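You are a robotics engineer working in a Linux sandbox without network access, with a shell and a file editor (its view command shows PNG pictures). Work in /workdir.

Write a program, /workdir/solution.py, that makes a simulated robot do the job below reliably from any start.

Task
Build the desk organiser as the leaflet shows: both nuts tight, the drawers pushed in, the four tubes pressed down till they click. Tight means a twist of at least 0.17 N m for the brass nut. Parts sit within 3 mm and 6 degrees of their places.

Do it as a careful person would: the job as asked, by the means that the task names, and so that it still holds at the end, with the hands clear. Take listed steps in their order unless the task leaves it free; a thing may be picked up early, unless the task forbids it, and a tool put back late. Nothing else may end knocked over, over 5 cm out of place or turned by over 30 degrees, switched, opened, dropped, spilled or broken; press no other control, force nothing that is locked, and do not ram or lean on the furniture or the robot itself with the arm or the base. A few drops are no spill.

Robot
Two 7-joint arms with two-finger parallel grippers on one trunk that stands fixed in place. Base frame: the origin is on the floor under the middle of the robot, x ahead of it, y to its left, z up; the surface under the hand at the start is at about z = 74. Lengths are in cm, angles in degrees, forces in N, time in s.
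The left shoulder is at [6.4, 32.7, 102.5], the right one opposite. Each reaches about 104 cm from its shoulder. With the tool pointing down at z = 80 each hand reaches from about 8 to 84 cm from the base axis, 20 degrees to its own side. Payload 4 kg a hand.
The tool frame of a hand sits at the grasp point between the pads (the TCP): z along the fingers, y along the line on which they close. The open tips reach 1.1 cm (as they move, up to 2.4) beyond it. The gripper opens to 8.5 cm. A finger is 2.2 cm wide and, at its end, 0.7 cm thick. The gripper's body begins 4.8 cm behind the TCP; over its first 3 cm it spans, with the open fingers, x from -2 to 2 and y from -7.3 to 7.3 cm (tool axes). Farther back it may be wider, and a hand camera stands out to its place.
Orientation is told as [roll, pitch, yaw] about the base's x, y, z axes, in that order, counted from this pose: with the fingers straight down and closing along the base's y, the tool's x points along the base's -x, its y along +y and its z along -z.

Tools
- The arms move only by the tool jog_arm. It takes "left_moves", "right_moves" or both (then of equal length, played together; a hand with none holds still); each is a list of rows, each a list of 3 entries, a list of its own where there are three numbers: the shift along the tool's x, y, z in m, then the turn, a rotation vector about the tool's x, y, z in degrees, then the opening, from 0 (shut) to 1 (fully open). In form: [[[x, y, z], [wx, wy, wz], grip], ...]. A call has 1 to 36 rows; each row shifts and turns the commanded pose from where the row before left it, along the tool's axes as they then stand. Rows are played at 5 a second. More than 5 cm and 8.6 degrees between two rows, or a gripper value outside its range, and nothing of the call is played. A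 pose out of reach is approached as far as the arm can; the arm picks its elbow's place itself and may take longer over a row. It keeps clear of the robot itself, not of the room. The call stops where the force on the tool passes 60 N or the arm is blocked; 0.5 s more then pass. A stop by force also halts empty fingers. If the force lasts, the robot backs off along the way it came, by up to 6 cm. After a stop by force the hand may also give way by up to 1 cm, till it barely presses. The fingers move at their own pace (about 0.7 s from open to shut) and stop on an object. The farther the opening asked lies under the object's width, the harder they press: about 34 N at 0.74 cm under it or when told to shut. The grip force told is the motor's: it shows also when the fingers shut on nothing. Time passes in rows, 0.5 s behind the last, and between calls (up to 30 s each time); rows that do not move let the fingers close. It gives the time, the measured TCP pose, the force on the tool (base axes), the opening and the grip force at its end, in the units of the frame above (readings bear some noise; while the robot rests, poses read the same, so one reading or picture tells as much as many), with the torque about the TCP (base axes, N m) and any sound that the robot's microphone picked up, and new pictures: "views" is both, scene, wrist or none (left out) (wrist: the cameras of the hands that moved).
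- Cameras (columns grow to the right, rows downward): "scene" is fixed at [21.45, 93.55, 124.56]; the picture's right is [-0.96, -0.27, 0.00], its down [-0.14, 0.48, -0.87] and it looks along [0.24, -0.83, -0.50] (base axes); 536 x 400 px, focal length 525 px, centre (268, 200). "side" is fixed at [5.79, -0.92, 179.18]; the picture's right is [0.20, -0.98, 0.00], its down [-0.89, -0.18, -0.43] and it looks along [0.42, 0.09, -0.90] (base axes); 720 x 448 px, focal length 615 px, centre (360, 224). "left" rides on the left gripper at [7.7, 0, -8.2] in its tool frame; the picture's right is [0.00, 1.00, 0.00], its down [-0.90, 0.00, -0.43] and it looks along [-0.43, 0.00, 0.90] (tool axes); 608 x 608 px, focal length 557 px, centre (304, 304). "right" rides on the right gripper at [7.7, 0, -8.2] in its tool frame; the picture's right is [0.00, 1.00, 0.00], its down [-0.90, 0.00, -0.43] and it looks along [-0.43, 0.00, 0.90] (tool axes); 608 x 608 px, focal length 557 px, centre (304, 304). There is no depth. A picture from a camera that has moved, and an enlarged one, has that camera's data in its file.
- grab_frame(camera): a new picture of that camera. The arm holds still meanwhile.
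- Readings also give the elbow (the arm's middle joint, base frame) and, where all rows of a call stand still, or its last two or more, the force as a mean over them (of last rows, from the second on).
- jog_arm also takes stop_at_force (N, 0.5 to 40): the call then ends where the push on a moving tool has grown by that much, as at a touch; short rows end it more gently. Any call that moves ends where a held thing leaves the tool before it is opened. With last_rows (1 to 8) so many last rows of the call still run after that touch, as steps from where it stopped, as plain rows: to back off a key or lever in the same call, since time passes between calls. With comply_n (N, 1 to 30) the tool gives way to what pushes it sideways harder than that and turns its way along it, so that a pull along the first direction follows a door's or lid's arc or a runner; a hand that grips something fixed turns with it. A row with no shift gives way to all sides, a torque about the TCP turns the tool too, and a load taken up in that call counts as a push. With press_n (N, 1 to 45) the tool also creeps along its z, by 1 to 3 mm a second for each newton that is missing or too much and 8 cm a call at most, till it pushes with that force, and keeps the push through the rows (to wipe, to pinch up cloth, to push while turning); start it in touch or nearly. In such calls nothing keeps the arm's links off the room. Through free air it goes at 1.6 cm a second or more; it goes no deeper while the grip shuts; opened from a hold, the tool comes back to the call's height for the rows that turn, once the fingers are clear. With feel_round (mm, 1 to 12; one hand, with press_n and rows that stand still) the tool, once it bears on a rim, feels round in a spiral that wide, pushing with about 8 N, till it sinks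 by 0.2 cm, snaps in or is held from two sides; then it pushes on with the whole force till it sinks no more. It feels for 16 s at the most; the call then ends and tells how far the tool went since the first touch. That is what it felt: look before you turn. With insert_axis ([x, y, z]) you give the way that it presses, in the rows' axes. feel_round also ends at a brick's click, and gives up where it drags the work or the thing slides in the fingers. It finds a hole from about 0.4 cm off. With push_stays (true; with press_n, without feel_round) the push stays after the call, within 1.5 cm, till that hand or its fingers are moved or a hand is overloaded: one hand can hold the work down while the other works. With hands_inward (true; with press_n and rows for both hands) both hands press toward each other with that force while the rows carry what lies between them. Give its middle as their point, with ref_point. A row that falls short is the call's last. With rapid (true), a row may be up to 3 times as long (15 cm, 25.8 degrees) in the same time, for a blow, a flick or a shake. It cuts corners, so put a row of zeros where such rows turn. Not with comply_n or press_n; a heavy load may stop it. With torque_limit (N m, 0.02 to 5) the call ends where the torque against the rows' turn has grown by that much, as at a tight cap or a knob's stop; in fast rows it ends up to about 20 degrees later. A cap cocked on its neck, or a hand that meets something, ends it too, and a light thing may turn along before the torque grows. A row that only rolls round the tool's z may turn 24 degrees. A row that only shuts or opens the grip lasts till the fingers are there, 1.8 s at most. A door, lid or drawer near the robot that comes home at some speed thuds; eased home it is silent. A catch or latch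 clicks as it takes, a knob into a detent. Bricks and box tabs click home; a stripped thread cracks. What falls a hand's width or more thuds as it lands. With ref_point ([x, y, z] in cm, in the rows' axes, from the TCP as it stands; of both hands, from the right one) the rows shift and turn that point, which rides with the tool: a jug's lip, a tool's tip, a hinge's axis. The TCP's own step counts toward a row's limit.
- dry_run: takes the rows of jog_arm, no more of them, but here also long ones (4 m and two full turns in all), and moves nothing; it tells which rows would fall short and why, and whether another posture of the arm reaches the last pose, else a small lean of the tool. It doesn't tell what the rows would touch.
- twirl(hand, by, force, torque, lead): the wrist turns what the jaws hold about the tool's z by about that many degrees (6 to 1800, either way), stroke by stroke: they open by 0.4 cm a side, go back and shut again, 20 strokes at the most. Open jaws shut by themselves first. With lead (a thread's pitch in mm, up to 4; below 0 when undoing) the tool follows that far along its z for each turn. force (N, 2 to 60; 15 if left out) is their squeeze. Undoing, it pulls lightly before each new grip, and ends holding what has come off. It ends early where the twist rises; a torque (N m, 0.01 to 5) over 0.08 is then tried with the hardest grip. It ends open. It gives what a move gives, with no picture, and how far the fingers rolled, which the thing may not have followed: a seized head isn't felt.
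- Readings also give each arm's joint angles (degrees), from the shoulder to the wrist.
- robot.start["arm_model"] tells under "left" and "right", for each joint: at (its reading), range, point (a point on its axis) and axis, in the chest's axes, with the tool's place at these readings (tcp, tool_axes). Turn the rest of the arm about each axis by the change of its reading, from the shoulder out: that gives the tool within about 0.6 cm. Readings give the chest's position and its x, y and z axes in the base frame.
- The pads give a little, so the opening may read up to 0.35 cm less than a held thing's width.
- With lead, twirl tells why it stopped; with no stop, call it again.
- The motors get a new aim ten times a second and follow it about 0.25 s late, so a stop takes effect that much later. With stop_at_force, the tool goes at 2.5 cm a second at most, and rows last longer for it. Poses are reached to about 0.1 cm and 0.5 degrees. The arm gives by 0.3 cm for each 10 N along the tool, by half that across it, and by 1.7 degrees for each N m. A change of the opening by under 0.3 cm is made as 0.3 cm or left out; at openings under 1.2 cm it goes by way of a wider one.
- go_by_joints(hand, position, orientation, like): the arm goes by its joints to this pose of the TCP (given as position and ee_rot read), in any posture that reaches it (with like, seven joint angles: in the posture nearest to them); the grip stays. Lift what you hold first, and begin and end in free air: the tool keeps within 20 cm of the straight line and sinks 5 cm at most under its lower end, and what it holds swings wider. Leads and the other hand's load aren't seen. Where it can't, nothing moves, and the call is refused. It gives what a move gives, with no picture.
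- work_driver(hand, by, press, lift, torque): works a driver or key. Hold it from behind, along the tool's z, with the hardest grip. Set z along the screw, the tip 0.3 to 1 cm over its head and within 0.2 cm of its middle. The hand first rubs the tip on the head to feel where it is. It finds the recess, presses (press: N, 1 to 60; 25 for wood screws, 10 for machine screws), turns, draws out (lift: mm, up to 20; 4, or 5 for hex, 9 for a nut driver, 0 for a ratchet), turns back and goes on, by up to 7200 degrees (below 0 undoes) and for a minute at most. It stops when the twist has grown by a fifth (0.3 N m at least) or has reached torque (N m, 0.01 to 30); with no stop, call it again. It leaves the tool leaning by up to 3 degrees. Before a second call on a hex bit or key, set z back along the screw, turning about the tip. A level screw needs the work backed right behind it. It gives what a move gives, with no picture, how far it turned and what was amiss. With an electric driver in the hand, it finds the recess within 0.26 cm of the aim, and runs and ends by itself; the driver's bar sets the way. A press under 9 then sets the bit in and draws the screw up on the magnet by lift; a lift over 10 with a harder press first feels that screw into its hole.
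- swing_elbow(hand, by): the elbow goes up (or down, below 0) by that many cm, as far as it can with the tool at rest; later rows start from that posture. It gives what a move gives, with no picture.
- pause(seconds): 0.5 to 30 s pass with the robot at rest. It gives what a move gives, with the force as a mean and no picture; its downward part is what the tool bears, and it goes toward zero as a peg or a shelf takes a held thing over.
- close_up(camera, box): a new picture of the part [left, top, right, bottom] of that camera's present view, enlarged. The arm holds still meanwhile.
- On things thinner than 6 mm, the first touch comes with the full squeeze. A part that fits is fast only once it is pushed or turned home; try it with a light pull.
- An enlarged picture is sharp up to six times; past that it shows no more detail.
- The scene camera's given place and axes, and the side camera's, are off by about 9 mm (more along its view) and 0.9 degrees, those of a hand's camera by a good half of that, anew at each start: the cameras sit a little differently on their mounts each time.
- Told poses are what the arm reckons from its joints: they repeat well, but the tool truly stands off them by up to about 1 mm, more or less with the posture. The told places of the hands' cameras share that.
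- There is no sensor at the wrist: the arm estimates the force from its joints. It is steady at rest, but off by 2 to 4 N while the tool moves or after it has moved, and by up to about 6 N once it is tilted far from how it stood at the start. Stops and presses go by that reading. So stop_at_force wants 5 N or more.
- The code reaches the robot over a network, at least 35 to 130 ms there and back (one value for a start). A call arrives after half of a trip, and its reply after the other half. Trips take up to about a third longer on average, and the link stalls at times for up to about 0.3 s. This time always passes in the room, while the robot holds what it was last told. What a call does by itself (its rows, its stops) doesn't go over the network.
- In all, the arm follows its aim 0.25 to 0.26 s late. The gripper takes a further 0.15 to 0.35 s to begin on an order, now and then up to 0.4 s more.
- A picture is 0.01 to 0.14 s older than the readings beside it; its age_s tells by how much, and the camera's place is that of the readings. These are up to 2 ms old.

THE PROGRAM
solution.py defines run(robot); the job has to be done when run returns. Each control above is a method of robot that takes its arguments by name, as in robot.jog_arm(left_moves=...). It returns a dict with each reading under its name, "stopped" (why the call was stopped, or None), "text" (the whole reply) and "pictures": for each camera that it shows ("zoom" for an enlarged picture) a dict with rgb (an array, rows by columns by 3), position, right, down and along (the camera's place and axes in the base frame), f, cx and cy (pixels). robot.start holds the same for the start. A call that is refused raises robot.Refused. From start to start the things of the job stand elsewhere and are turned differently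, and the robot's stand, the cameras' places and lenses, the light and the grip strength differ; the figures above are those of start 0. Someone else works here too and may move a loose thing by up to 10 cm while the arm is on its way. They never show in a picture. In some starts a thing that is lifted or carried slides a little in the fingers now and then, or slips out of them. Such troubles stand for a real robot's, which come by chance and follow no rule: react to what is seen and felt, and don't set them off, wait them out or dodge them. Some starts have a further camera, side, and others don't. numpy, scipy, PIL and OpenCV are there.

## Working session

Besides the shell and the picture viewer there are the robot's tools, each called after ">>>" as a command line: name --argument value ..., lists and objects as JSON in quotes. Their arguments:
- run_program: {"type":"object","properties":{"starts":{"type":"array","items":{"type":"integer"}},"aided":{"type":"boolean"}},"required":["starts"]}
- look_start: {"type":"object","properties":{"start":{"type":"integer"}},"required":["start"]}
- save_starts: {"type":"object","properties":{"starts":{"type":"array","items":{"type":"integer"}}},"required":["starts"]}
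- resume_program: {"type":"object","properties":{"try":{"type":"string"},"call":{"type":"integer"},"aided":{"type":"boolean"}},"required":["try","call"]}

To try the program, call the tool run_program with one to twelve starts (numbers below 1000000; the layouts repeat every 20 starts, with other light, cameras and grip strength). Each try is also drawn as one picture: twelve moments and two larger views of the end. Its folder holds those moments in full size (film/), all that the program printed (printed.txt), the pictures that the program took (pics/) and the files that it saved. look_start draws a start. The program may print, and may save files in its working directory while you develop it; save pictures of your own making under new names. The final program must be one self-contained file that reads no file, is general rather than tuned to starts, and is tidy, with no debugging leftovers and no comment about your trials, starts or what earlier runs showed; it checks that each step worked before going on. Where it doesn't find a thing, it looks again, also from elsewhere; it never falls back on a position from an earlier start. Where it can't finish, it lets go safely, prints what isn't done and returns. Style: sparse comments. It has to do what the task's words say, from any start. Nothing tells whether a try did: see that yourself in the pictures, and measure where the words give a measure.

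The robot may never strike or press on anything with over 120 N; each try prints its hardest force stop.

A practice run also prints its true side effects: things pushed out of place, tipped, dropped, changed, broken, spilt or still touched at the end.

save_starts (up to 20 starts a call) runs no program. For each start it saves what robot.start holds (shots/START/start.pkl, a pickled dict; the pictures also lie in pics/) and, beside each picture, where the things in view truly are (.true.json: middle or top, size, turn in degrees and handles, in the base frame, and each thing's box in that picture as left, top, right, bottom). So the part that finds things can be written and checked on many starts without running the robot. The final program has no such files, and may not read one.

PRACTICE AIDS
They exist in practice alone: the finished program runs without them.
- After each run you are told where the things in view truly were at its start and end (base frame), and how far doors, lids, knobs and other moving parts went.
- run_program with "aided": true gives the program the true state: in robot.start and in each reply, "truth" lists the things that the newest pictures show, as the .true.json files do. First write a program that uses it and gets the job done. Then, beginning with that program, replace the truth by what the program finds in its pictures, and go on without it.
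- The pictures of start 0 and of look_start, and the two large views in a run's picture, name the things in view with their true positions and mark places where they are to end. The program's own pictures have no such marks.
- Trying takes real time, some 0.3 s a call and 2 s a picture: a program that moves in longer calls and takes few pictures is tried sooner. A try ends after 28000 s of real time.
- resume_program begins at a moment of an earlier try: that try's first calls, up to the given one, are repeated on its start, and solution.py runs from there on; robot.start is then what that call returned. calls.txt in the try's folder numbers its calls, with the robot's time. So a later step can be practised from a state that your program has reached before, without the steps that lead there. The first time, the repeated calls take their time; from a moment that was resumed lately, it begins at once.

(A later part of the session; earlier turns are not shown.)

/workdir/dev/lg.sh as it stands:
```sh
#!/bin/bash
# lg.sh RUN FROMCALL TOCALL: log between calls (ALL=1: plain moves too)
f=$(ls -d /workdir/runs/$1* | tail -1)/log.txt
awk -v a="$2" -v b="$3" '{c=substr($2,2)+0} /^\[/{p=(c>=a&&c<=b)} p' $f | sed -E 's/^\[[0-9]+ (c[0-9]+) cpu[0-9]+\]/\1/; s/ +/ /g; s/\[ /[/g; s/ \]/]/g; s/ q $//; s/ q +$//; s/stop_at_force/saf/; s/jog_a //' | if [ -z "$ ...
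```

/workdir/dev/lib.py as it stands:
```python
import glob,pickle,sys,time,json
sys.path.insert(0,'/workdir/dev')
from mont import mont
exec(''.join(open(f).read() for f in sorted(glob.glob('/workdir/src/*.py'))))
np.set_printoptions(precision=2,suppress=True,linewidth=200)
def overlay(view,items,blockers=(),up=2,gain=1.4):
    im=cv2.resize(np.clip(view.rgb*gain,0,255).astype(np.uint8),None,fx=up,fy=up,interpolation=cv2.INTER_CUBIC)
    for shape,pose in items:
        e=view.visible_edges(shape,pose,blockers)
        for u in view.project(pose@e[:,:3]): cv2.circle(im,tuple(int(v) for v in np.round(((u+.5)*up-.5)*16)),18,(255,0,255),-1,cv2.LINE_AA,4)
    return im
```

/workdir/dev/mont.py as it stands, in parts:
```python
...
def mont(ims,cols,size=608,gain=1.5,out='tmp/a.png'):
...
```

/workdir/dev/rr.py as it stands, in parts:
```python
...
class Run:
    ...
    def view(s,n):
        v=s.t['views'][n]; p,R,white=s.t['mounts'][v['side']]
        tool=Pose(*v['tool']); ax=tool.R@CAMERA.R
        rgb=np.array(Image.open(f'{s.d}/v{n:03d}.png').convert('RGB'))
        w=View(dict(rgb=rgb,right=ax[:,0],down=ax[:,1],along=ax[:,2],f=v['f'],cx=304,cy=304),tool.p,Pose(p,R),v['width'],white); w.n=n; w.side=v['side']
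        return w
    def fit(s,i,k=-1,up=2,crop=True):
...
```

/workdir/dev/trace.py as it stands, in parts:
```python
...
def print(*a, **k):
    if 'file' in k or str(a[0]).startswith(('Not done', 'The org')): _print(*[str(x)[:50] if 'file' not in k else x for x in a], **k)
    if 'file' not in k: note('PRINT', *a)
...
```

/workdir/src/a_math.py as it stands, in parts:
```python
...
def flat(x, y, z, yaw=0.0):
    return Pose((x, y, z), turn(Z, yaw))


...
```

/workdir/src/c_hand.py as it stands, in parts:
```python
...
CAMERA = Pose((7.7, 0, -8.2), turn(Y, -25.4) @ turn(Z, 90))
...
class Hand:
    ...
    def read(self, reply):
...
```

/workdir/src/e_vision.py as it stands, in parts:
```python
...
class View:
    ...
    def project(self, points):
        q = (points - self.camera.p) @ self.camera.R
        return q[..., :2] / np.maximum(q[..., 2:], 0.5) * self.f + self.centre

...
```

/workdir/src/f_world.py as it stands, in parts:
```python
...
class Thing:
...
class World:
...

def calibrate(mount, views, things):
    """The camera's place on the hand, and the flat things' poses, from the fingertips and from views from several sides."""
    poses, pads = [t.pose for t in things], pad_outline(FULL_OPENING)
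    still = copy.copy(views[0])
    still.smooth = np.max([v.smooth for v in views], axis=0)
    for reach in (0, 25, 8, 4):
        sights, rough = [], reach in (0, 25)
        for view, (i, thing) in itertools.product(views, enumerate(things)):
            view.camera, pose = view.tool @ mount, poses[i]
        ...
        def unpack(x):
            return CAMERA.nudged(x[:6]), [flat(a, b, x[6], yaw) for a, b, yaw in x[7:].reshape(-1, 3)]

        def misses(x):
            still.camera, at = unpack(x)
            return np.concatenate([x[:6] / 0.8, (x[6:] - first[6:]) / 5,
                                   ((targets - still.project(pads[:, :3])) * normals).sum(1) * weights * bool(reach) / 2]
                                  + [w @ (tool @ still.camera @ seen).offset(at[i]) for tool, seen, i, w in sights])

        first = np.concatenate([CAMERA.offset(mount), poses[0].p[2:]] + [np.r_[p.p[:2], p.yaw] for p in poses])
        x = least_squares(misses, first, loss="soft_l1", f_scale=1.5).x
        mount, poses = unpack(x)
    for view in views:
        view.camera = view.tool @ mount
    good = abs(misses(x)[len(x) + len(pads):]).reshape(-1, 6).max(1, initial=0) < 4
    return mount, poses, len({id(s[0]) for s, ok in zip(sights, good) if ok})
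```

>>> run_program --starts '[126,137,141,142,105,107]'

```text
start 126: the program ran to its end; ended at 1131 s after 419 calls; force stops 0; side effects: none; picture: runs/017_start126/film.png
truly, at the start (base frame, cm): organiser floor middle [51.4, -8.5, 77.6], turned -97.0 degrees; handled deck middle [34.9, -7.5, 77.9], turned -90.0 degrees; side wall middle [51.5, 28.0, 77.4], turned -90.0 degrees; side wall middle [51.5, 23.5, 77.4], turned -90.0 degrees; side wall middle [51.5, 19.0, 77.4], turned -90.0 degrees; little drawer middle [42.2, -31.8, 77.2], turned 100.0 degrees; little drawer middle [37.2, -47.5, 77.2], turned 19.0 degrees; forked cheek middle [40.0, 28.0, 77.1], turned -90.0 degrees; forked cheek middle [40.0, 23.5, 77.1], turned -90.0 degrees; tape reel middle [39.0, 14.5, 76.9], turned -90.0 degrees; note divider middle [51.5, 12.5, 78.6], turned -90.0 degrees; brass nut middle [35.1, 30.1, 76.0], turned 9.0 degrees; brass nut middle [50.4, 32.2, 75.3], turned -179.0 degrees; pencil tube middle [54.0, -40.3, 79.4], turned 90.0 degrees; pencil tube middle [54.0, -29.1, 79.4], turned 90.0 degrees; pencil tube middle [52.7, -52.8, 75.5], turned 89.0 degrees
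truly, at the end (base frame, cm): organiser floor middle [51.0, -8.2, 77.6], turned -97.0 degrees; handled deck middle [51.9, -8.4, 83.4], turned -97.0 degrees; side wall middle [53.1, 1.6, 77.4], turned -97.0 degrees; side wall middle [51.9, -8.3, 77.4], turned -97.0 degrees; side wall middle [50.6, -18.3, 77.4], turned -97.0 degrees; little drawer middle [42.2, -31.8, 77.2], turned 100.0 degrees; little drawer middle [37.2, -47.5, 77.2], turned 19.0 degrees; forked cheek middle [40.0, 28.0, 77.1], turned -90.0 degrees; forked cheek middle [40.0, 23.5, 77.1], turned -90.0 degrees; tape reel middle [39.0, 14.5, 76.9], turned -90.0 degrees; note divider middle [51.5, 12.5, 78.6], turned -90.0 degrees; brass nut middle [55.3, 3.2, 81.2], turned 32.0 degrees; brass nut middle [52.3, -20.4, 81.1], turned 63.0 degrees; pencil tube middle [54.0, -40.3, 79.4], turned 90.0 degrees; pencil tube middle [54.0, -29.1, 79.4], turned 90.0 degrees; pencil tube middle [52.7, -52.8, 75.5], turned 89.0 degrees
Not done: right nut, left drawer, right drawer, gr

start 137: the program ran to its end; ended at 238 s after 143 calls; force stops 0; side effects: og wall2 is still touched; picture: runs/017_start137/film.png
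truly, at the start (base frame, cm): organiser floor middle [50.7, -4.0, 77.6], turned -90.0 degrees; handled deck middle [35.0, -4.0, 77.9], turned -90.0 degrees; side wall middle [53.6, 32.0, 77.4], turned -95.0 degrees; side wall middle [53.2, 27.5, 77.4], turned -95.0 degrees; side wall middle [52.9, 23.1, 77.4], turned -95.0 degrees; little drawer middle [39.3, -26.4, 77.2], turned -90.0 degrees; little drawer middle [35.1, -39.2, 77.2], turned 131.0 degrees; forked cheek middle [42.1, 32.9, 77.1], turned -95.0 degrees; forked cheek middle [41.8, 28.5, 77.1], turned -95.0 degrees; tape reel middle [40.0, 19.6, 76.9], turned -95.0 degrees; note divider middle [52.3, 16.6, 78.6], turned -95.0 degrees; brass nut middle [43.5, 39.2, 74.7], turned 177.0 degrees; brass nut middle [34.3, 30.7, 76.0], turned 58.0 degrees; pencil tube middle [54.0, -35.3, 79.4], turned 90.0 degrees; pencil tube middle [54.0, -24.1, 79.4], turned 90.0 degrees; pencil tube middle [56.0, -47.7, 75.5], turned -155.0 degrees
truly, at the end (base frame, cm): organiser floor middle [50.7, -4.0, 77.6], turned -90.0 degrees; handled deck middle [35.0, -4.0, 77.9], turned -90.0 degrees; side wall middle [53.4, 31.4, 77.4], turned -94.0 degrees; side wall middle [53.1, 26.9, 77.4], turned -94.0 degrees; side wall middle [52.8, 22.4, 80.4], turned -92.0 degrees; little drawer middle [39.3, -26.4, 77.2], turned -90.0 degrees; little drawer middle [35.1, -39.2, 77.2], turned 131.0 degrees; forked cheek middle [42.0, 32.3, 77.1], turned -94.0 degrees; forked cheek middle [41.6, 27.8, 77.1], turned -94.0 degrees; tape reel middle [40.0, 18.8, 76.9], turned -94.0 degrees; note divider middle [52.3, 16.0, 78.6], turned -94.0 degrees; brass nut middle [43.5, 39.2, 74.7], turned 177.0 degrees; brass nut middle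 [34.2, 30.0, 76.0], turned 58.0 degrees; pencil tube middle [54.0, -35.3, 79.4], turned 90.0 degrees; pencil tube middle [54.0, -24.1, 79.4], turned 90.0 degrees; pencil tube middle [56.0, -47.7, 75.5], turned -155.0 degrees
Not done: right wall, middle wall, left wall, deck

start 141: the program ran to its end; ended at 1361 s after 563 calls; force stops 0; side effects: none; picture: runs/017_start141/film.png
truly, at the start (base frame, cm): organiser floor middle [59.6, -0.5, 77.6], turned -92.0 degrees; handled deck middle [45.0, 1.0, 77.9], turned -90.0 degrees; side wall middle [61.2, 37.8, 77.4], turned -89.0 degrees; side wall middle [61.3, 33.3, 77.4], turned -89.0 degrees; side wall middle [61.4, 28.8, 77.4], turned -89.0 degrees; little drawer middle [46.0, -23.0, 77.2], turned -112.0 degrees; little drawer middle [54.2, -37.5, 77.2], turned -71.0 degrees; forked cheek middle [49.7, 37.6, 77.1], turned -89.0 degrees; forked cheek middle [49.8, 33.1, 77.1], turned -89.0 degrees; tape reel middle [49.1, 24.0, 76.9], turned -89.0 degrees; note divider middle [61.6, 22.3, 78.6], turned -89.0 degrees; brass nut middle [43.6, 40.1, 76.0], turned 16.0 degrees; brass nut middle [45.7, 29.5, 76.0], turned 168.0 degrees; pencil tube middle [65.2, -31.2, 79.4], turned 92.0 degrees; pencil tube middle [64.8, -20.0, 79.4], turned 92.0 degrees; pencil tube middle [65.0, -25.6, 77.9], turned 92.0 degrees
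truly, at the end (base frame, cm): organiser floor middle [59.5, -0.3, 77.6], turned -92.0 degrees; handled deck middle [60.3, -0.3, 83.4], turned -92.0 degrees; side wall middle [60.6, 9.7, 77.4], turned -92.0 degrees; side wall middle [60.3, -0.3, 77.4], turned -92.0 degrees; side wall middle [60.0, -10.3, 77.4], turned -92.0 degrees; little drawer middle [59.3, 4.8, 77.2], turned -92.0 degrees; little drawer middle [59.0, -5.3, 77.2], turned -92.0 degrees; forked cheek middle [60.2, -5.9, 82.2], turned -91.0 degrees; forked cheek middle [60.3, -3.1, 82.2], turned -91.0 degrees; tape reel middle [60.3, -4.5, 83.5], turned -91.0 degrees; note divider middle [60.1, -8.5, 83.7], turned -91.0 degrees; brass nut middle [62.0, -12.3, 81.1], turned 61.0 degrees; brass nut middle [62.7, 11.5, 81.1], turned 119.0 degrees; pencil tube middle [63.3, 7.3, 84.5], turned 134.0 degrees; pencil tube middle [63.1, 2.6, 84.5], turned 121.0 degrees; pencil tube middle [57.9, 7.5, 83.0], turned 90.0 degrees
The organiser is built.

start 142: the program ran to its end; ended at 1275 s after 537 calls; force stops 0; side effects: none; picture: runs/017_start142/film.png
truly, at the start (base frame, cm): organiser floor middle [65.7, 1.0, 77.6], turned -90.0 degrees; handled deck middle [50.0, 1.0, 77.9], turned -90.0 degrees; side wall middle [66.3, 37.2, 77.4], turned -87.0 degrees; side wall middle [66.6, 32.7, 77.4], turned -87.0 degrees; side wall middle [66.8, 28.2, 77.4], turned -87.0 degrees; little drawer middle [55.2, -22.9, 77.2], turned -86.0 degrees; little drawer middle [52.4, -38.3, 77.2], turned 106.0 degrees; forked cheek middle [54.9, 36.7, 77.1], turned -87.0 degrees; forked cheek middle [55.1, 32.2, 77.1], turned -87.0 degrees; tape reel middle [54.5, 23.1, 76.9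], turned -87.0 degrees; note divider middle [67.1, 21.7, 78.6], turned -87.0 degrees; brass nut middle [48.8, 37.0, 76.0], turned 84.0 degrees; brass nut middle [47.7, 29.3, 76.0], turned 93.0 degrees; pencil tube middle [70.4, -30.8, 79.4], turned 94.0 degrees; pencil tube middle [69.7, -19.6, 79.4], turned 94.0 degrees; pencil tube middle [70.1, -25.2, 77.9], turned 94.0 degrees
truly, at the end (base frame, cm): organiser floor middle [65.3, 1.0, 77.6], turned -90.0 degrees; handled deck middle [66.1, 1.0, 83.4], turned -90.0 degrees; side wall middle [66.1, 11.0, 77.4], turned -90.0 degrees; side wall middle [66.1, 1.0, 77.4], turned -90.0 degrees; side wall middle [66.1, -9.0, 77.4], turned -90.0 degrees; little drawer middle [55.2, -22.9, 77.2], turned -86.0 degrees; little drawer middle [52.4, -38.3, 77.2], turned 106.0 degrees; forked cheek middle [54.9, 36.7, 77.1], turned -87.0 degrees; forked cheek middle [55.1, 32.2, 77.1], turned -87.0 degrees; tape reel middle [54.5, 23.1, 76.9], turned -87.0 degrees; note divider middle [67.1, 21.7, 78.6], turned -87.0 degrees; brass nut middle [10.3, 13.3, 5.3], turned 20.0 degrees; brass nut middle [68.1, 12.9, 81.2], turned 115.0 degrees; pencil tube middle [70.4, -30.8, 79.4], turned 94.0 degrees; pencil tube middle [69.7, -19.6, 79.4], turned 94.0 degrees; pencil tube middle [70.1, -25.2, 77.9], turned 94.0 degrees
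Not done: right nut, left drawer, right drawer, gr

start 105: the program ran to its end; ended at 276 s after 156 calls; force stops 0; side effects: none; picture: runs/017_start105/film.png
truly, at the start (base frame, cm): organiser floor middle [64.8, 0.8, 77.6], turned -88.0 degrees; handled deck middle [49.3, 0.9, 77.9], turned -95.0 degrees; side wall middle [66.5, 37.2, 77.4], turned -93.0 degrees; side wall middle [66.3, 32.7, 77.4], turned -93.0 degrees; side wall middle [66.1, 28.2, 77.4], turned -93.0 degrees; little drawer middle [54.3, -21.4, 77.2], turned -90.0 degrees; little drawer middle [54.3, -33.6, 77.2], turned -90.0 degrees; forked cheek middle [55.1, 37.8, 77.1], turned -93.0 degrees; forked cheek middle [54.8, 33.3, 77.1], turned -93.0 degrees; tape reel middle [53.4, 24.3, 76.9], turned -93.0 degrees; note divider middle [65.8, 21.8, 78.6], turned -93.0 degrees; brass nut middle [47.5, 37.1, 76.0], turned 87.0 degrees; brass nut middle [48.2, 41.0, 76.0], turned -13.0 degrees; pencil tube middle [69.0, -30.3, 79.4], turned 90.0 degrees; pencil tube middle [69.0, -19.1, 79.4], turned 90.0 degrees; pencil tube middle [54.0, -43.4, 75.5], turned 177.0 degrees
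truly, at the end (base frame, cm): organiser floor middle [65.0, 1.4, 77.6], turned -90.0 degrees; handled deck middle [49.3, 1.0, 77.9], turned -95.0 degrees; side wall middle [65.8, 11.4, 77.4], turned -90.0 degrees; side wall middle [65.8, 1.4, 77.4], turned -90.0 degrees; side wall middle [65.9, -8.6, 77.4], turned -90.0 degrees; little drawer middle [54.3, -21.4, 77.2], turned -90.0 degrees; little drawer middle [54.3, -33.6, 77.2], turned -90.0 degrees; forked cheek middle [55.1, 37.8, 77.1], turned -93.0 degrees; forked cheek middle [54.8, 33.3, 77.1], turned -93.0 degrees; tape reel middle [53.4, 24.3, 76.9], turned -93.0 degrees; note divider middle [65.8, 21.8, 78.6], turned -93.0 degrees; brass nut middle [47.5, 37.1, 76.0], turned 87.0 degrees; brass nut middle [48.2, 41.0, 76.0], turned -13.0 degrees; pencil tube middle [69.0, -30.3, 79.4], turned 90.0 degrees; pencil tube middle [69.0, -19.1, 79.4], turned 90.0 degrees; pencil tube middle [54.0, -43.4, 75.5], turned 177.0 degrees
Not done: deck, left nut, right nut, left drawer,

start 107: the program ran to its end; ended at 1451 s after 641 calls; force stops 0; side effects: none; picture: runs/017_start107/film.png
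truly, at the start (base frame, cm): organiser floor middle [59.9, -2.4, 77.6], turned -90.0 degrees; handled deck middle [45.8, -2.6, 77.9], turned -93.0 degrees; side wall middle [64.3, 32.8, 77.4], turned -90.0 degrees; side wall middle [64.3, 28.3, 77.4], turned -90.0 degrees; side wall middle [64.3, 23.8, 77.4], turned -90.0 degrees; little drawer middle [49.3, -26.4, 77.2], turned -90.0 degrees; little drawer middle [47.1, -39.8, 77.2], turned -15.0 degrees; forked cheek middle [52.8, 32.8, 77.1], turned -90.0 degrees; forked cheek middle [52.8, 28.3, 77.1], turned -90.0 degrees; tape reel middle [51.8, 19.3, 76.9], turned -90.0 degrees; note divider middle [64.3, 17.3, 78.6], turned -90.0 degrees; brass nut middle [54.1, 23.9, 76.0], turned 84.0 degrees; brass nut middle [45.1, 27.9, 76.0], turned -170.0 degrees; pencil tube middle [79.3, -37.7, 75.5], turned -74.0 degrees; pencil tube middle [64.0, -24.1, 79.4], turned 90.0 degrees; pencil tube middle [53.2, -49.6, 75.5], turned -19.0 degrees
truly, at the end (base frame, cm): organiser floor middle [59.9, -2.4, 77.6], turned -90.0 degrees; handled deck middle [60.8, -2.4, 83.4], turned -90.0 degrees; side wall middle [60.8, 7.6, 77.4], turned -90.0 degrees; side wall middle [60.8, -2.4, 77.4], turned -90.0 degrees; side wall middle [60.7, -12.4, 77.4], turned -90.0 degrees; little drawer middle [59.6, 2.7, 77.2], turned -90.0 degrees; little drawer middle [59.6, -7.3, 77.2], turned -90.0 degrees; forked cheek middle [60.8, -8.0, 82.2], turned -90.0 degrees; forked cheek middle [60.8, -5.2, 82.2], turned -90.0 degrees; tape reel middle [60.8, -6.6, 83.5], turned -90.0 degrees; note divider middle [60.8, -10.6, 83.7], turned -90.0 degrees; brass nut middle [62.8, 9.5, 81.1], turned -6.0 degrees; brass nut middle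 [62.7, -14.3, 81.1], turned -132.0 degrees; pencil tube middle [63.5, 5.3, 84.5], turned 118.0 degrees; pencil tube middle [63.5, 0.6, 84.5], turned 120.0 degrees; pencil tube middle [58.1, 5.3, 83.0], turned 136.0 degrees
The organiser is built.
```

```bash
cd /workdir; python dev/sm.py 017 -n 5 | cut -c1-800 | grep -v "survey: [J ]*\['"
```

```text
# 017_start105 Not done: deck, left nut, right nut, left dr END 276s cpu93
   [c97] left wall: pick(l y-3 t15 c0.27) place(l y2 t15 c0.50) FEEL[0.38, 0.69, -0.02] <33 base organ s0.39 c0.93 n445> <35 base organ s0.66 c0.93 n381>
   [c120] deck: pick(l y-5 t0 c0.00) place(l y0 t0 c0.51) !!c130 the left hand does not reach [70. 1. 93.] | place(l y0 t0 c0.51) !!c133 the left hand does not reach [70. 1. 93.] | place(l y0 t0 c0.51) !!c136 the left hand does not reach [70. 1. 93.] | place(l y0 t0 c0.51) !!c139 the left hand does not reach [70. 1. 93.] | place(l y0 t0 c0.51) !!c142 the left hand does not reach [70. 1. 93.] |
# 017_start107 The organiser is built. END 1451s cpu122
   [c51] right wall: pick(l y-0 t15 c0.93) place(l y-0 t15 c0.62) <19 SLID wall s0.96 c0.92 n160>
   [c186] right nut: pick(l y0 t0 c0.12) setdown(l y-0 t0 c0.03) pick(r y-0 t0 c0.00) J REF !!c209 the right hand does not reach [46. -3. 83.] | pick(r y-0 t0 c0.00) REF !!c213 the right hand does not reach [46. -3. 83.] | pick(r y-0 t0 c0.00) J place(r y-0 t0 c0.00) tw360 tw720 tw696 tw323T J tw403T tw2T tw1T
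   [c300] left drawer: pick(r y0 t0 c0.00) place(r y-0 t0 c0.07) off[0.05 0.15 0.] [-0. -0. 0.3]
   [c478] pink tube: pick(r y-74 t15 c1.57) J PASS <128 SLID pink s0.81 c0.85 n127> J place(l y-60 t28 c1.12) J SNAP
   [c532] inner cheek: pick(l y-0 t0 c3.00) place(l y-0 t0 c6.12) FEEL[-0.2, 0.2, 0.07] !!c553 the cheek does not go into its place | place(l y-0 t0 c6.12) <138 SLID cheek s0.86 c0.79 n138> <141 SLID cheek s0.93 c0.97 n192>
# 017_start126 Not done: right nut, left drawer, right draw END 1131s cpu103
   [c116] deck: pick(r y-0 t0 c0.00) place(r y-7 t0 c0.00) FEEL[-0.59, 0.17, -0.02] <39 base organ s0.39 c0.97 n705> <41 base organ s0.65 c0.94 n664>
   [c188] right nut: pick(l y91 t40 c3.32) J <57 refit nut s0.93 c0.53 n172> setdown(l y15 t50 c5.35) THUD !!c209 the nut slipped out of the fingers | J pick(r y15 t2 c1.73) J <61 refit nut s0.55 c0.48 n305> <62 refit nut s0.33 c0.03 n155> !!c231 the nut lies otherwise than it seemed | pick(r y15 t5 c2.94) place(r y7 t0 c0.00) tw140stopped: the grip shut on nothing'] !!c263 the fingers lost the nut | off[-0.25 -0.02 0.2] [-0.02 0.13 -0.] <72 fit nut s0.52 c0.81 n150> !!c274 the nut is not on its rod | pick(r y-15 t3 c2.71) place(r y-8 t0 c0.00) tw360 <80 fit nut s0.62 c0.87 n156> <82 fit nut s0.50 c0.90 n153> off[-0.17 -0.11 0.31] [-0.24 0.17 0.] !!c309 the nut is not on its rod |
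# 017_start137 Not done: right wall, middle wall, left wall END 238s cpu84
   [c52] right wall: pick(l y-1 t16 c1.20) <17 refit wall s0.37 c0.31 n271> <18 refit wall s0.37 c0.31 n271> !!c59 the wall lies otherwise than it seemed | pick(l y-1 t14 c0.25) place(l y0 t15 c0.64) !!c74 the wall is not made out in the fingers | place(l y0 t15 c0.64) !!c80 the wall is not made out in the fingers | place(l y0 t15 c0.64) !!c86 the wall is not made out in the fingers | place(l y0 t15 c0.64) !!c92 the wall is not made out in the fingers |
# 017_start141 The organiser is built. END 1361s cpu109
   [c116] deck: pick(l y-0 t0 c0.00) place(l y-2 t0 c0.01) FEEL[-0.09, 0.32, -0.01]
   [c138] left nut: pick(l y15 t0 c0.02) J place(l y13 t0 c0.01) FEEL[-0.35, -0.01, -0.41] tw360 <45 base organ s0.64 c0.92 n356> <47 base organ s0.48 c0.88 n369> tw720 tw696
   [c281] left drawer: pick(r y-22 t0 c0.03) J place(r y-2 t0 c0.09) off[0.03 0.14 0.] [-0. -0. 0.07]
   [c510] divider: pick(l y1 t15 c0.26) place(l y-1 t15 c1.35) off[0.07 0.02 -0.23] [0. 0.19 0.21]
   [c530] reel: pick(l y90 t0 c0.45) place(l y88 t0 c1.86) <157 base organ s0.53 c0.76 n552> <158 base organ s0.51 c0.91 n512> J J
# 017_start142 Not done: right nut, left drawer, right draw END 1275s cpu155
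   [c74] middle wall: pick(l y3 t0 c0.00) place(l y0 t0 c0.28) <25 SLID wall s0.90 c0.94 n171>
   [c121] deck: pick(l y0 t15 c0.27) place(l y0 t15 c0.27) FEEL[-0.47, -0.2, -0.5] <41 base organ s0.51 c0.98 n737> <43 base organ s0.57 c0.95 n674>
   [c186] right nut: pick(l y0 t0 c0.05) setdown(l y-0 t0 c0.00) THUD !!c197 the nut slipped out of the fingers | THUD J !!c255 no loose nut is to be seen | J J !!c311 no loose nut is to be seen | J J !!c367 no loose nut is to be seen | J J !!c423 no loose nut is to be seen |
```

```bash
cd /workdir && grep -h -A1 "FIT.*SLID" runs/01[5-7]*/log.txt | grep -v "^--" | sed -E 's/.*SLID (\w+).* (s[0-9.]+).*d(\[.*)/\1 \2 \3/; s/.*in tool/   /' | paste - - | tr -s ' ' | cut -c1-170; ALL=1 W=170 dev/lg.sh 017_start137 52 75 | grep -v " look "; python - <<'E'
exec(open('dev/rr.py').read())
Q=Run('017_start137')
n=[i for i,v in enumerate(Q.t['views']) if v['call']==74][0]
mont([Q.fit(17,-1,1,False),Q.fit(19,-1,1,False),Q.fit(21,-1,1,False),('',Q.view(n).rgb)],2,600)
E
```

```text
nut s0.97 [-0.25 -0.02 0.23 -0.05 1.91 0.09]	 [ 0.09 -0.01 1.7 ] [-0.04 1.99 -0. ] [0.9, 0.93, 0.96, 0.97, 0.83, 0.63]
nut s0.94 [-0.13 -0.01 0.18 -0.13 1.36 0.01]	 [ 0.05 -0. 1.85] [ 0.09 1.18 -0. ] [0.86, 0.87, 0.87, 0.88, 0.79, 0.94]
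pink s0.92 [ 0.82 0.02 -0.11 0.25 -6.02 0.02]	 [ 0.08 -0.01 1.46] [-0.19 -5.89 -0.01] [0.53, 0.53, 0.92, 0.96, 0.6, 0.64]
pink s0.93 [ 0.74 -0. -0.17 0.01 -5.02 0.11]	 [-0.05 -0.01 1.64] [ -0.26 -10.82 -0.02] [0.57, 0.58, 0.93, 0.72, 0.77, 0.85]
pink s0.97 [ 0.82 -0. -0.08 -0.04 -5.59 0.1 ]	 [-0.17 -0.01 1.72] [ -0.25 -16.33 -0.04] [0.62, 0.81, 0.98, 0.97, 0.74, 0.6]
wall s0.94 [-0.01 0.02 -0.71 0.02 -1.35 -0.14]	 [0.23 0.02 2.29] [ 0.11 -1.19 0.12] [0.74, 0.77, 0.79, 0.94, 0.8, 0.91]
nut s0.98 [ 0.16 -0.03 0.27 -0.06 -1.33 0.06]	 [0.15 0.03 1.73] [-0.01 1.58 0. ] [0.84, 0.92, 0.98, 0.75, 0.93, 0.64]
green s0.94 [ 0.13 -0. -0.01 0.37 -0.05 -0. ]	 [0.15 0.02 1.41] [ 0.48 0.06 -0.11] [0.82, 0.73, 0.65, 0.63, 0.91, 0.94]
green s0.95 [ 0.38 -0.01 -0.07 0.25 -8.57 0.03]	 [-0.27 0.02 1.59] [ 0.34 8.59 -0.02] [0.78, 0.72, 0.75, 0.88, 0.95, 0.8]
green s0.96 [ 0.45 -0.02 0.09 -0.25 -4.56 0.1 ]	 [-0.16 0.02 1.5 ] [ 0.15 13.19 -0.02] [0.84, 0.96, 0.96, 0.85, 0.68, 0.79]
green s0.94 [ 0.27 -0.01 0.01 -0.22 -3.63 -0.01]	 [-0.15 0.01 1.5 ] [-0.01 16.96 -0.01] [0.86, 0.94, 0.91, 0.8, 0.73, 0.7]
nut s0.97 [-0.19 -0.01 0.2 0.05 1.43 -0.03]	 [ 0.19 -0.01 1.75] [-0.08 1.51 0. ] [0.9, 0.89, 0.89, 0.88, 0.97, 0.74]
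wall s0.93 [ 0.07 -0.01 -0.45 -0. 0.62 -0.08]	 [ 0.01 -0.01 2.05] [0.03 0.95 0.06] [0.71, 0.93, 0.81, 0.76, 0.86]
wall s0.90 [ 0. -0. -0.83 0.01 0.74 -0.01]	 [ 0.26 -0. 2.31] [ 0.05 -0.79 0.03] [0.74, 0.86, 0.9, 0.87, 0.81]
wall s0.90 [-0.07 -0.01 -0.32 -0.08 0.55 0.02]	 [ 0.29 -0. 2.63] [-0. -1.28 0.05] [0.81, 0.75, 0.9, 0.83, 0.69]
drawer s0.91 [ 0.03 -0.1 0.3 -0.03 -0.19 -0.13]	 [-0.11 -0.09 1.52] [0.06 0.25 0.12] [0.41, 0.91, 0.61, 0.57, 0.54]
cheek s0.98 [ 0.02 -0.02 -0.6 -0.09 -0.2 0.02]	 [-0.08 -0.02 2.65] [ 0.04 -0.09 -0.06] [0.91, 0.9, 0.94, 0.98, 0.84]
cheek s0.97 [-0.04 -0. -1.06 -0.02 -0.2 0.11]	 [-0.09 -0.01 2.7 ] [ 0.05 0.61 -0.17] [0.45, 0.97, 0.51, 0.68, 0.63]
wall s0.96 [-0.02 -0.02 -0.32 -0.2 0.6 0.01]	 [0.13 0.01 1.91] [-0.15 -0.48 0.03] [0.81, 0.96, 0.89, 0.89, 0.88]
pink s0.81 [ 0.16 0.02 0.07 0.36 -5.96 0.12]	 [-0.08 -0.01 1.94] [-0.03 6.02 -0.37] [0.48, 0.81, 0.55, 0.53, 0.92]
cheek s0.86 [ 0.36 -0.02 -0.6 -0.42 -3.63 0.14]	 [-0.19 -0.01 2.61] [ 0.32 -3.64 -0.14] [0.74, 0.82, 0.72, 0.71, 0.86]
cheek s0.93 [-0.37 0. 0.16 -0.15 3.33 -0.02]	 [-0.01 0. 2.46] [ 0.47 -0.32 -0.1 ] [0.47, 0.93, 0.55, 0.39, 0.45]
nut s0.92 [ 0.13 -0.01 0.04 0.07 -7.51 -0.06]	 [-0.02 0.01 1.97] [ 0.11 7.59 -0. ] [0.65, 0.92, 0.72, 0.74, 0.87]
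wall s0.90 [-0. -0. -0.38 0.03 0.23 0.03]	 [-0.11 0. 2.02] [-0.09 0.59 0.09] [0.79, 0.9, 0.83, 0.87, 0.69]
c52 FIT 2 find divider [5, 6, 11, 12] [52.9 16.57 75.28] y-1.2 t0.9 q0.76 s0.80 c0.87 n380 
c52 FIT 3 find reel [5, 6, 11, 12] [40.2 19.59 77.81] y-2.5 t0.3 q0.56 s0.77 c0.67 n291 
c52 FIT 4 find wall [5, 6, 11, 12] [53.2 27.66 75.43] y-1.6 t0.5 q0.78 s0.78 c0.90 n551 
c52 FIT 5 find wall [5, 6, 11, 12] [53.4 32.18 75.37] y-1.5 t0.4 q0.71 s0.72 c0.92 n510 
c52 FIT 6 find wall [5, 6, 11, 12] [53.09 23.12 75.38] y-1.4 t0.7 q0.68 s0.71 c0.87 n465 
c52 FIT 7 find cheek [5, 6, 11, 12] [41.82 33.08 75.25] y-1.7 t0.4 q0.82 s0.83 c0.95 n354 
c52 FIT 8 find cheek [5, 6, 11, 12] [41.61 28.04 75.47] y-1.6 t0.5 q0.77 s0.78 c0.96 n483 
c52 FIT 9 find drawer [5, 6, 11, 12] [40.11 -26.49 75.38] y0.0 t0.0 q0.95 s0.95 c0.98 n814 
c52 FIT 10 find drawer [5, 6, 11, 12] [34.7 -39.76 75.37] y-138.7 t0.1 q0.92 s0.93 c0.98 n799 
c52 FIT 11 find blue [5, 6, 11, 12] [54.09 -24.16 75.43] y-0.0 t0.2 q0.83 s0.84 c0.98 n353 
c52 FIT 12 find pink [5, 6, 11, 12] [54.07 -35.39 75.42] y-0.0 t0.1 q0.93 s0.94 c0.97 n353 
c52 FIT 13 find green [5, 6, 11, 12] [54.08 -40.95 75.46] y0.0 t0.1 q0.79 s0.83 c0.86 n303 
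c52 FIT 14 find yellow [5, 6, 11, 12] [57.16 -50.16 75.59] y-65.1 t90.3 q0.77 s0.85 c0.82 n281 
c52 FIT 15 find nut [5, 6, 11, 12] [41.95 38.71 75.38] y32.4 t89.9 q0.69 s0.70 c0.90 n324 
c52 FIT 16 find nut [5, 6, 11, 12] [34.05 29.87 75.41] y-0.0 t0.1 q0.67 s0.71 c0.86 n277 
c52 === JOB right wall
c52 PICK wall left tool [52.63 23.12 79.31] yaw -1 tilt 16 pt [0. 0. 2.4] w 0.6 cost 1.20
c53 l 1 [30.05 45.97 105.91] [0. -0.3 -49.8] F [-0.4 1.2 2.7] w 2.39 0.1
c55 r 8 [30.07 -46.07 105.9] [0.2 -0.2 44.9] F [-0.2 -1.7 -1.9] w 8.53 0.0
c57 l 36 [48.82 25.41 89.14] [-0.1 -14.1 30.4] F [-0.5 1.3 0.] w 2.39 0.1 q [-18 32 -51 112 50 50 89] 
c58 l 6 [50.89 23.11 85.46] [0.2 -15.6 -1.4] F [-1. 0.6 2.1] w 2.39 0.0
c59 FIT 17 refit wall [13] [52.89 23.03 75.4] y-1.2 t0.0 q0.12 s0.37 c0.31 n271 d[-0.2 -0.09 0.03 -0.13 0.65 0.2]
c59 FIT 18 refit wall [13] [52.89 23.03 75.4] y-1.2 t0.0 q0.12 s0.37 c0.31 n271 d[-0.2 -0.09 0.03 -0.13 0.65 0.2]
c59 FIT 19 find wall [13] [52.65 22.38 75.66] y-1.5 t0.6 q0.92 s0.94 c0.92 n274 
c59 PRINT right wall: the wall lies otherwise than it seemed
c60 ! pause l 0 {'seconds': 0.5} [50.91 23.11 85.48] [0.2 -15.7 -1.4] F [-0.9 0.5 2.1] w 2.39 0.0 q [-22 39 -55 115 63 42 110] 
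c61 ! pause r 0 {'seconds': 0.5} [30.1 -46.05 105.9] [0.2 -0.1 44.9] F [0.4 -1.6 -2.] w 8.53 0.1 q [-40 -4 -10 108 -1 76 -105] 
c62 l 3 [49.14 23.15 91.75] [0.2 -15.8 -1.4] F [-1.2 1.2 0.2] w 2.39 0.1
c62 PICK wall left tool [52.28 22.41 79.6] yaw -1 tilt 14 pt [0. 0. 2.4] w 0.6 cost 0.25
c64 l 5 [50.66 22.44 85.93] [-0.6 -14.4 -1.4] F [1.7 0.8 1.1] w 2.37 0.1
c65 FIT 20 refit wall [14] [52.86 22.41 75.41] y178.4 t0.1 q0.85 s0.87 c0.94 n272 d[-0.21 -0.04 -0.25 -0.28 0.54 -0.09]
c66 l 2 [51.64 22.45 82.24] [-0.3 -14.9 -1.4] F [-1.8 0.5 2.2] w 2.37 0.1
c67 FIT 21 refit wall [14, 15] [52.93 22.4 75.41] y178.4 t0.1 q0.84 s0.84 c0.94 n536 d[-0.07 0.01 0. -0. 0.01 -0.01]
c68 l 1 [51.9 22.43 81.86] [-0.3 -14.9 -1.4] F [-0.4 0.5 1.4] w 2.37 0.0
c69 ! l 6 {'saf': 8} [52.5 22.38 79.36] [-0.3 -14.9 -1.4] F [-0.3 2.7 0.1] w 2.39 0.1
c70 l 1 [52.54 22.67 79.36] [0.2 -14.8 -2.3] F [0.2 6. 0.9] w 0.65 34.8
c71 l 3 [52.58 22.36 80.87] [-0.3 -14.9 -1.4] F [0.2 0.5 -0.1] w 0.6 34.2
c71 PLACE left tool [51.2 -14.04 79.25] yaw 0 tilt 15 pt [0. 0. 2.4] w 0.6 cost 0.64
c73 l 16 [51.16 -12.05 82.59] [-0.2 -15. 0.2] F [1. 0.1 0.] w 0.6 34.4 q [29 59 -46 72 59 64 95] 
c74 PRINT right wall: the wall is not made out in the fingers
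c75 ! pause l 0 {'seconds': 0.5} [51.16 -12.05 82.59] [-0.2 -15. 0.2] F [1. 0.1 0.1] w 0.6 33.9 q [29 59 -46 72 59 64 95] 
```

View /workdir/tmp/a.png

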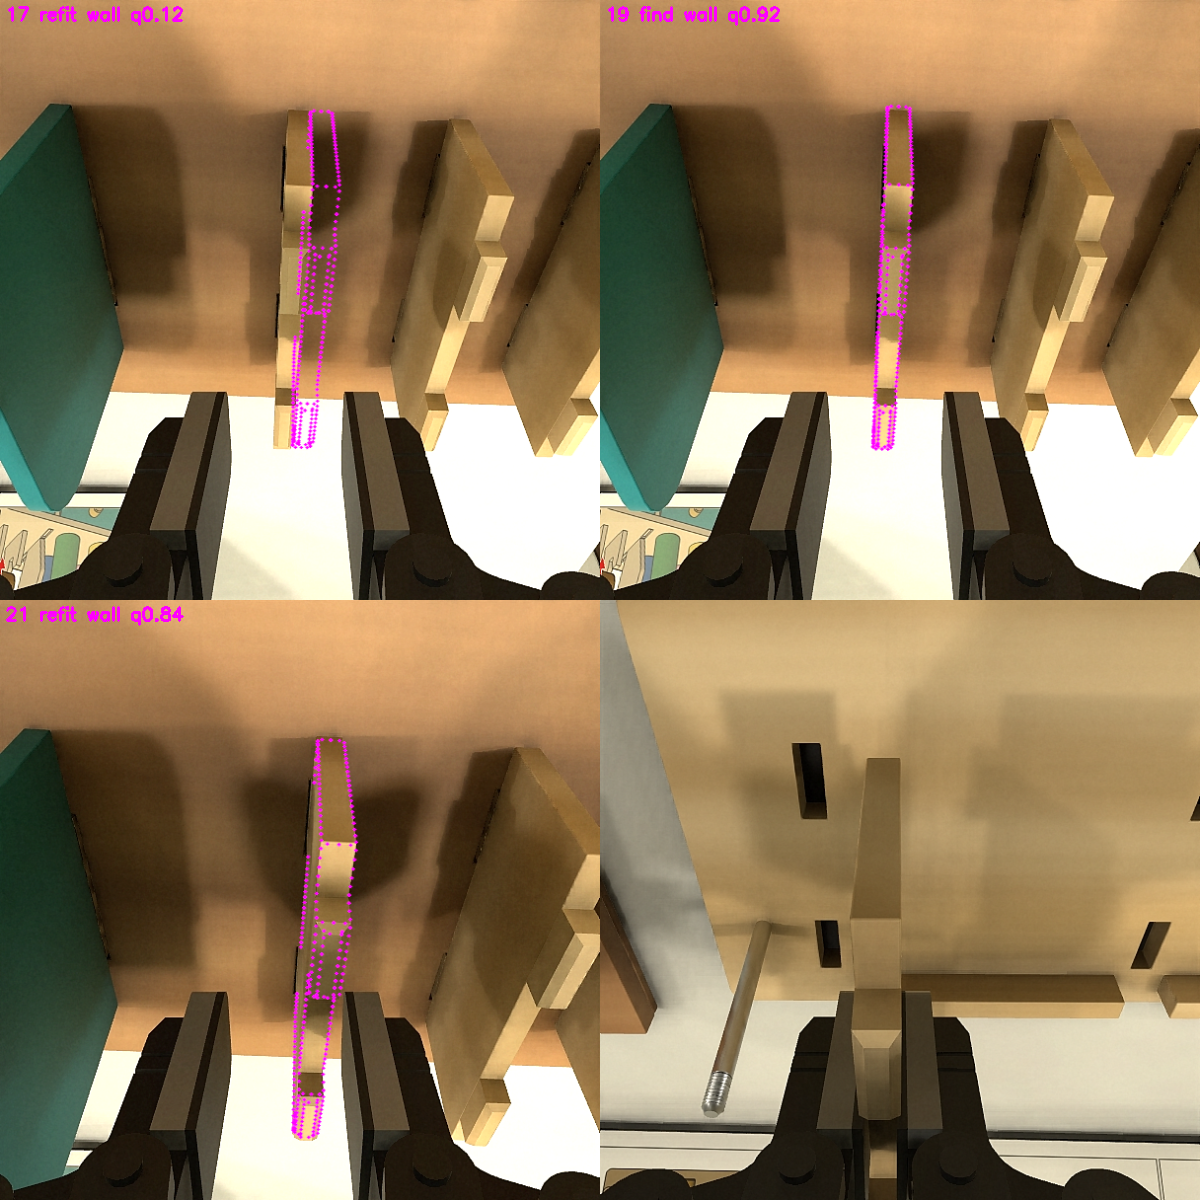

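```bash
cd /workdir && grep -h CAL runs/017*/log.txt | cut -c1-200;  ALL=1 W=150 dev/lg.sh 017_start137 0 30 | grep -E "FIT|look|REF|\[\'"; python - <<'E'
exec(open('dev/rr.py').read())
Q=Run('017_start137')
mont([(str(n),Q.view(n).rgb) for n in range(1,7)],3,400)
E
```

```text
[41 c23 cpu9] CAL [ 0.09  0.34 -0.06 -0.34  0.32 -0.02] ['[65.62  0.79 73.98] y1.5 t0.0', '[49.33  0.94 73.98] y-5.1 t0.0'] 4
[88 c46 cpu15] CAL [-0.28  0.12  0.46  0.25 -0.3   0.26] ['[65.69  0.83 74.06] y1.5 t0.0', '[49.39  0.97 74.06] y-5.1 t0.0'] 4
[35 c21 cpu9] CAL [-0.32  0.29 -0.51 -0.1   0.36 -0.4 ] ['[60.82 -2.39 74.03] y-0.3 t0.0', '[45.89 -2.63 74.03] y-2.7 t0.0'] 4
[82 c44 cpu15] CAL [ 0.5  -0.07 -0.72  0.03 -0.01 -0.04] ['[60.72 -2.4  73.98] y-0.3 t0.0', '[45.79 -2.65 73.98] y-2.7 t0.0'] 4
[35 c21 cpu9] CAL [-0.1   0.35 -0.5  -0.25 -0.14 -0.22] ['[52.27 -8.56 73.97] y-7.0 t0.0', '[34.91 -7.43 73.97] y-0.0 t0.0'] 4
[88 c45 cpu15] CAL [ 0.41  0.22 -0.8   0.53  0.14 -0.03] ['[52.25 -8.54 74.  ] y-7.0 t0.0', '[34.89 -7.42 74.  ] y-0.0 t0.0'] 4
[36 c21 cpu9] CAL [-0.92 -0.08  0.99  0.21  1.92 -2.62] ['[51.69 -3.61 74.2 ] y2.9 t0.0', '[35.16 -4.47 74.2 ] y3.0 t0.0'] 4
[91 c45 cpu16] CAL [-0.2   0.08 -0.45  0.47 -0.58  0.08] ['[51.6  -4.04 74.01] y0.1 t0.0', '[35.06 -4.04 74.01] y-0.0 t0.0'] 4
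[46 c22 cpu9] CAL [-0.22 -0.29  0.25  0.1   0.07 -0.12] ['[60.44 -0.62 74.02] y-1.7 t0.0', '[45.    0.93 74.02] y-0.0 t0.0'] 4
[94 c45 cpu14] CAL [ 0.31 -0.02  0.64 -0.37  0.13  0.47] ['[60.6  -0.61 74.  ] y-1.9 t0.0', '[45.16  0.96 74.  ] y-0.2 t0.0'] 4
[35 c21 cpu9] CAL [ 0.36  0.09 -0.6   0.31  0.17  0.63] ['[66.53  1.02 73.99] y0.1 t0.0', '[50.03  1.   73.99] y0.1 t0.0'] 4
[82 c44 cpu14] CAL [ 0.4   0.24 -0.5  -0.33  0.29 -0.62] ['[66.48  1.   73.99] y0.1 t0.0', '[49.97  0.99 73.99] y0.1 t0.0'] 4
c7 look 0 left [38.83 1.99 113.91] y179.9 t175.0
c7 FIT 0 find deck [0] [34.94 -4.38 75.21] y-0.1 t0.3 q0.99 s0.99 c0.98 n573 
c7 FIT 1 find floor [0] [51.55 -4.42 75.14] y-0.1 t0.4 q0.99 s1.00 c0.98 n484 
c10 look 1 left [31.77 -1.4 97.31] y-179.9 t172.1
c14 look 2 left [39.61 5.64 98.64] y115.1 t179.6
c18 look 3 left [44.54 -1.46 99.76] y159.5 t158.9
c21 look 4 left [38.43 -7.73 98.66] y-124.9 t179.8
c24 look 5 left [38.19 24.4 109.17] y179.9 t170.2
c28 look 6 left [43.61 31.14 99.13] y130.0 t175.1
```

View /workdir/tmp/a.png

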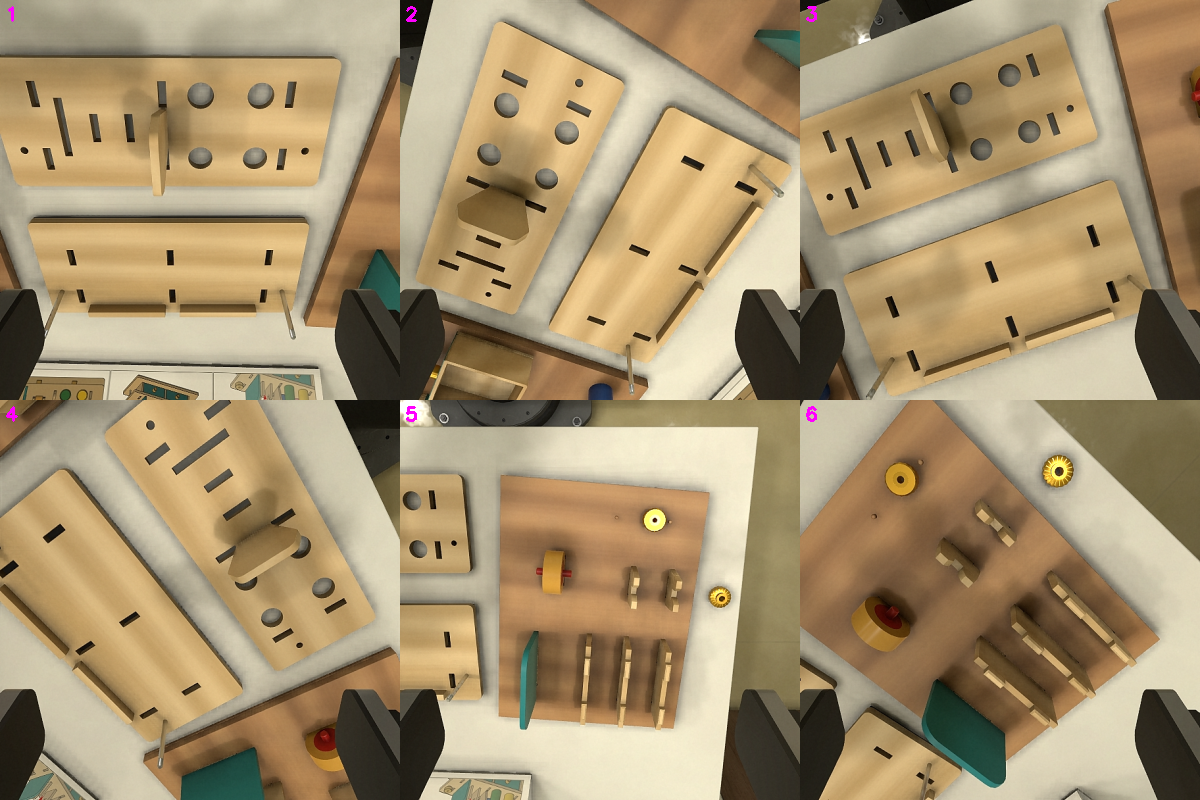

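```bash
cd /workdir && cat > tmp/t.py <<'E'
exec(open('dev/rr.py').read())
Q=Run('017_start137'); vs=[Q.view(n) for n in (1,2,3,4)]
src=open('src/f_world.py').read(); src=src[src.index('def calibrate'):]
exec(src.replace("        mount, poses = unpack(x)\n","        mount, poses = unpack(x); print(reach,len(sights),x[:7],np.median(((targets - still.project(pads[:, :3])) * normals).sum(1).reshape(6,8),1), abs(misses(x)[len(x) + len(pads):]).reshape(-1, 6).max(1))\n"))
calibrate(CAMERA,vs,[Thing('floor',flat(51.55,-4.42,74)),Thing('deck',flat(34.94,-4.38,74))])
E
python tmp/t.py
```

```text
0 4 [ 0.25 -0.22  1.21  0.18  0.16 -0.02 73.99] [  6.48  11.99  25.23 -24.34 -45.25  25.52] [0.21 0.21 0.17 0.26]
25 8 [ 0.26 -0.24  1.18  0.13  0.15 -0.07 74.01] [-0.12  0.4   0.3  -0.08 -0.42  0.45] [0.34 0.31 0.22 0.41 0.47 0.38 0.26 0.31]
8 8 [ 0.26 -0.24  1.18  0.13  0.16 -0.07 74.01] [-0.15  0.03  0.3  -0.08  0.4   0.44] [0.33 0.29 0.2  0.41 0.47 0.37 0.27 0.31]
4 8 [ 0.26 -0.23  1.18  0.15  0.16 -0.07 74.01] [-0.32  0.24  0.2  -0.27  0.26  0.32] [0.3  0.26 0.16 0.4  0.5  0.33 0.3  0.33]
```

```bash
cd /workdir && sed -i 's/^calibrate(CAMERA/for v in vs: v.white=white_of([v.rgb])\ncalibrate(CAMERA/; s/flat(51.55,-4.42,74)/flat(51.55,-4.42,74,-0.1)/; s/flat(34.94,-4.38,74)/flat(34.94,-4.38,74,-0.1)/' tmp/t.py && python tmp/t.py
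```

```text
0 5 [ 0.25 -0.22  1.21  0.17  0.17 -0.03 73.99] [  6.55  12.04  25.44 -24.18 -45.2   25.71] [0.21 0.21 0.22 0.17 0.22]
25 8 [ 0.26 -0.24  1.17  0.13  0.15 -0.07 74.01] [-0.13 -0.39  0.3  -0.07 -0.43  0.47] [0.34 0.31 0.22 0.41 0.47 0.38 0.27 0.31]
8 8 [ 0.26 -0.24  1.18  0.13  0.15 -0.07 74.01] [-0.15  0.39  0.3  -0.09  0.01  0.43] [0.33 0.29 0.2  0.41 0.47 0.37 0.27 0.31]
4 8 [ 0.26 -0.23  1.18  0.15  0.16 -0.07 74.01] [-0.34  0.01  0.2  -0.27 -0.01  0.32] [0.3  0.26 0.16 0.4  0.5  0.33 0.31 0.32]
```

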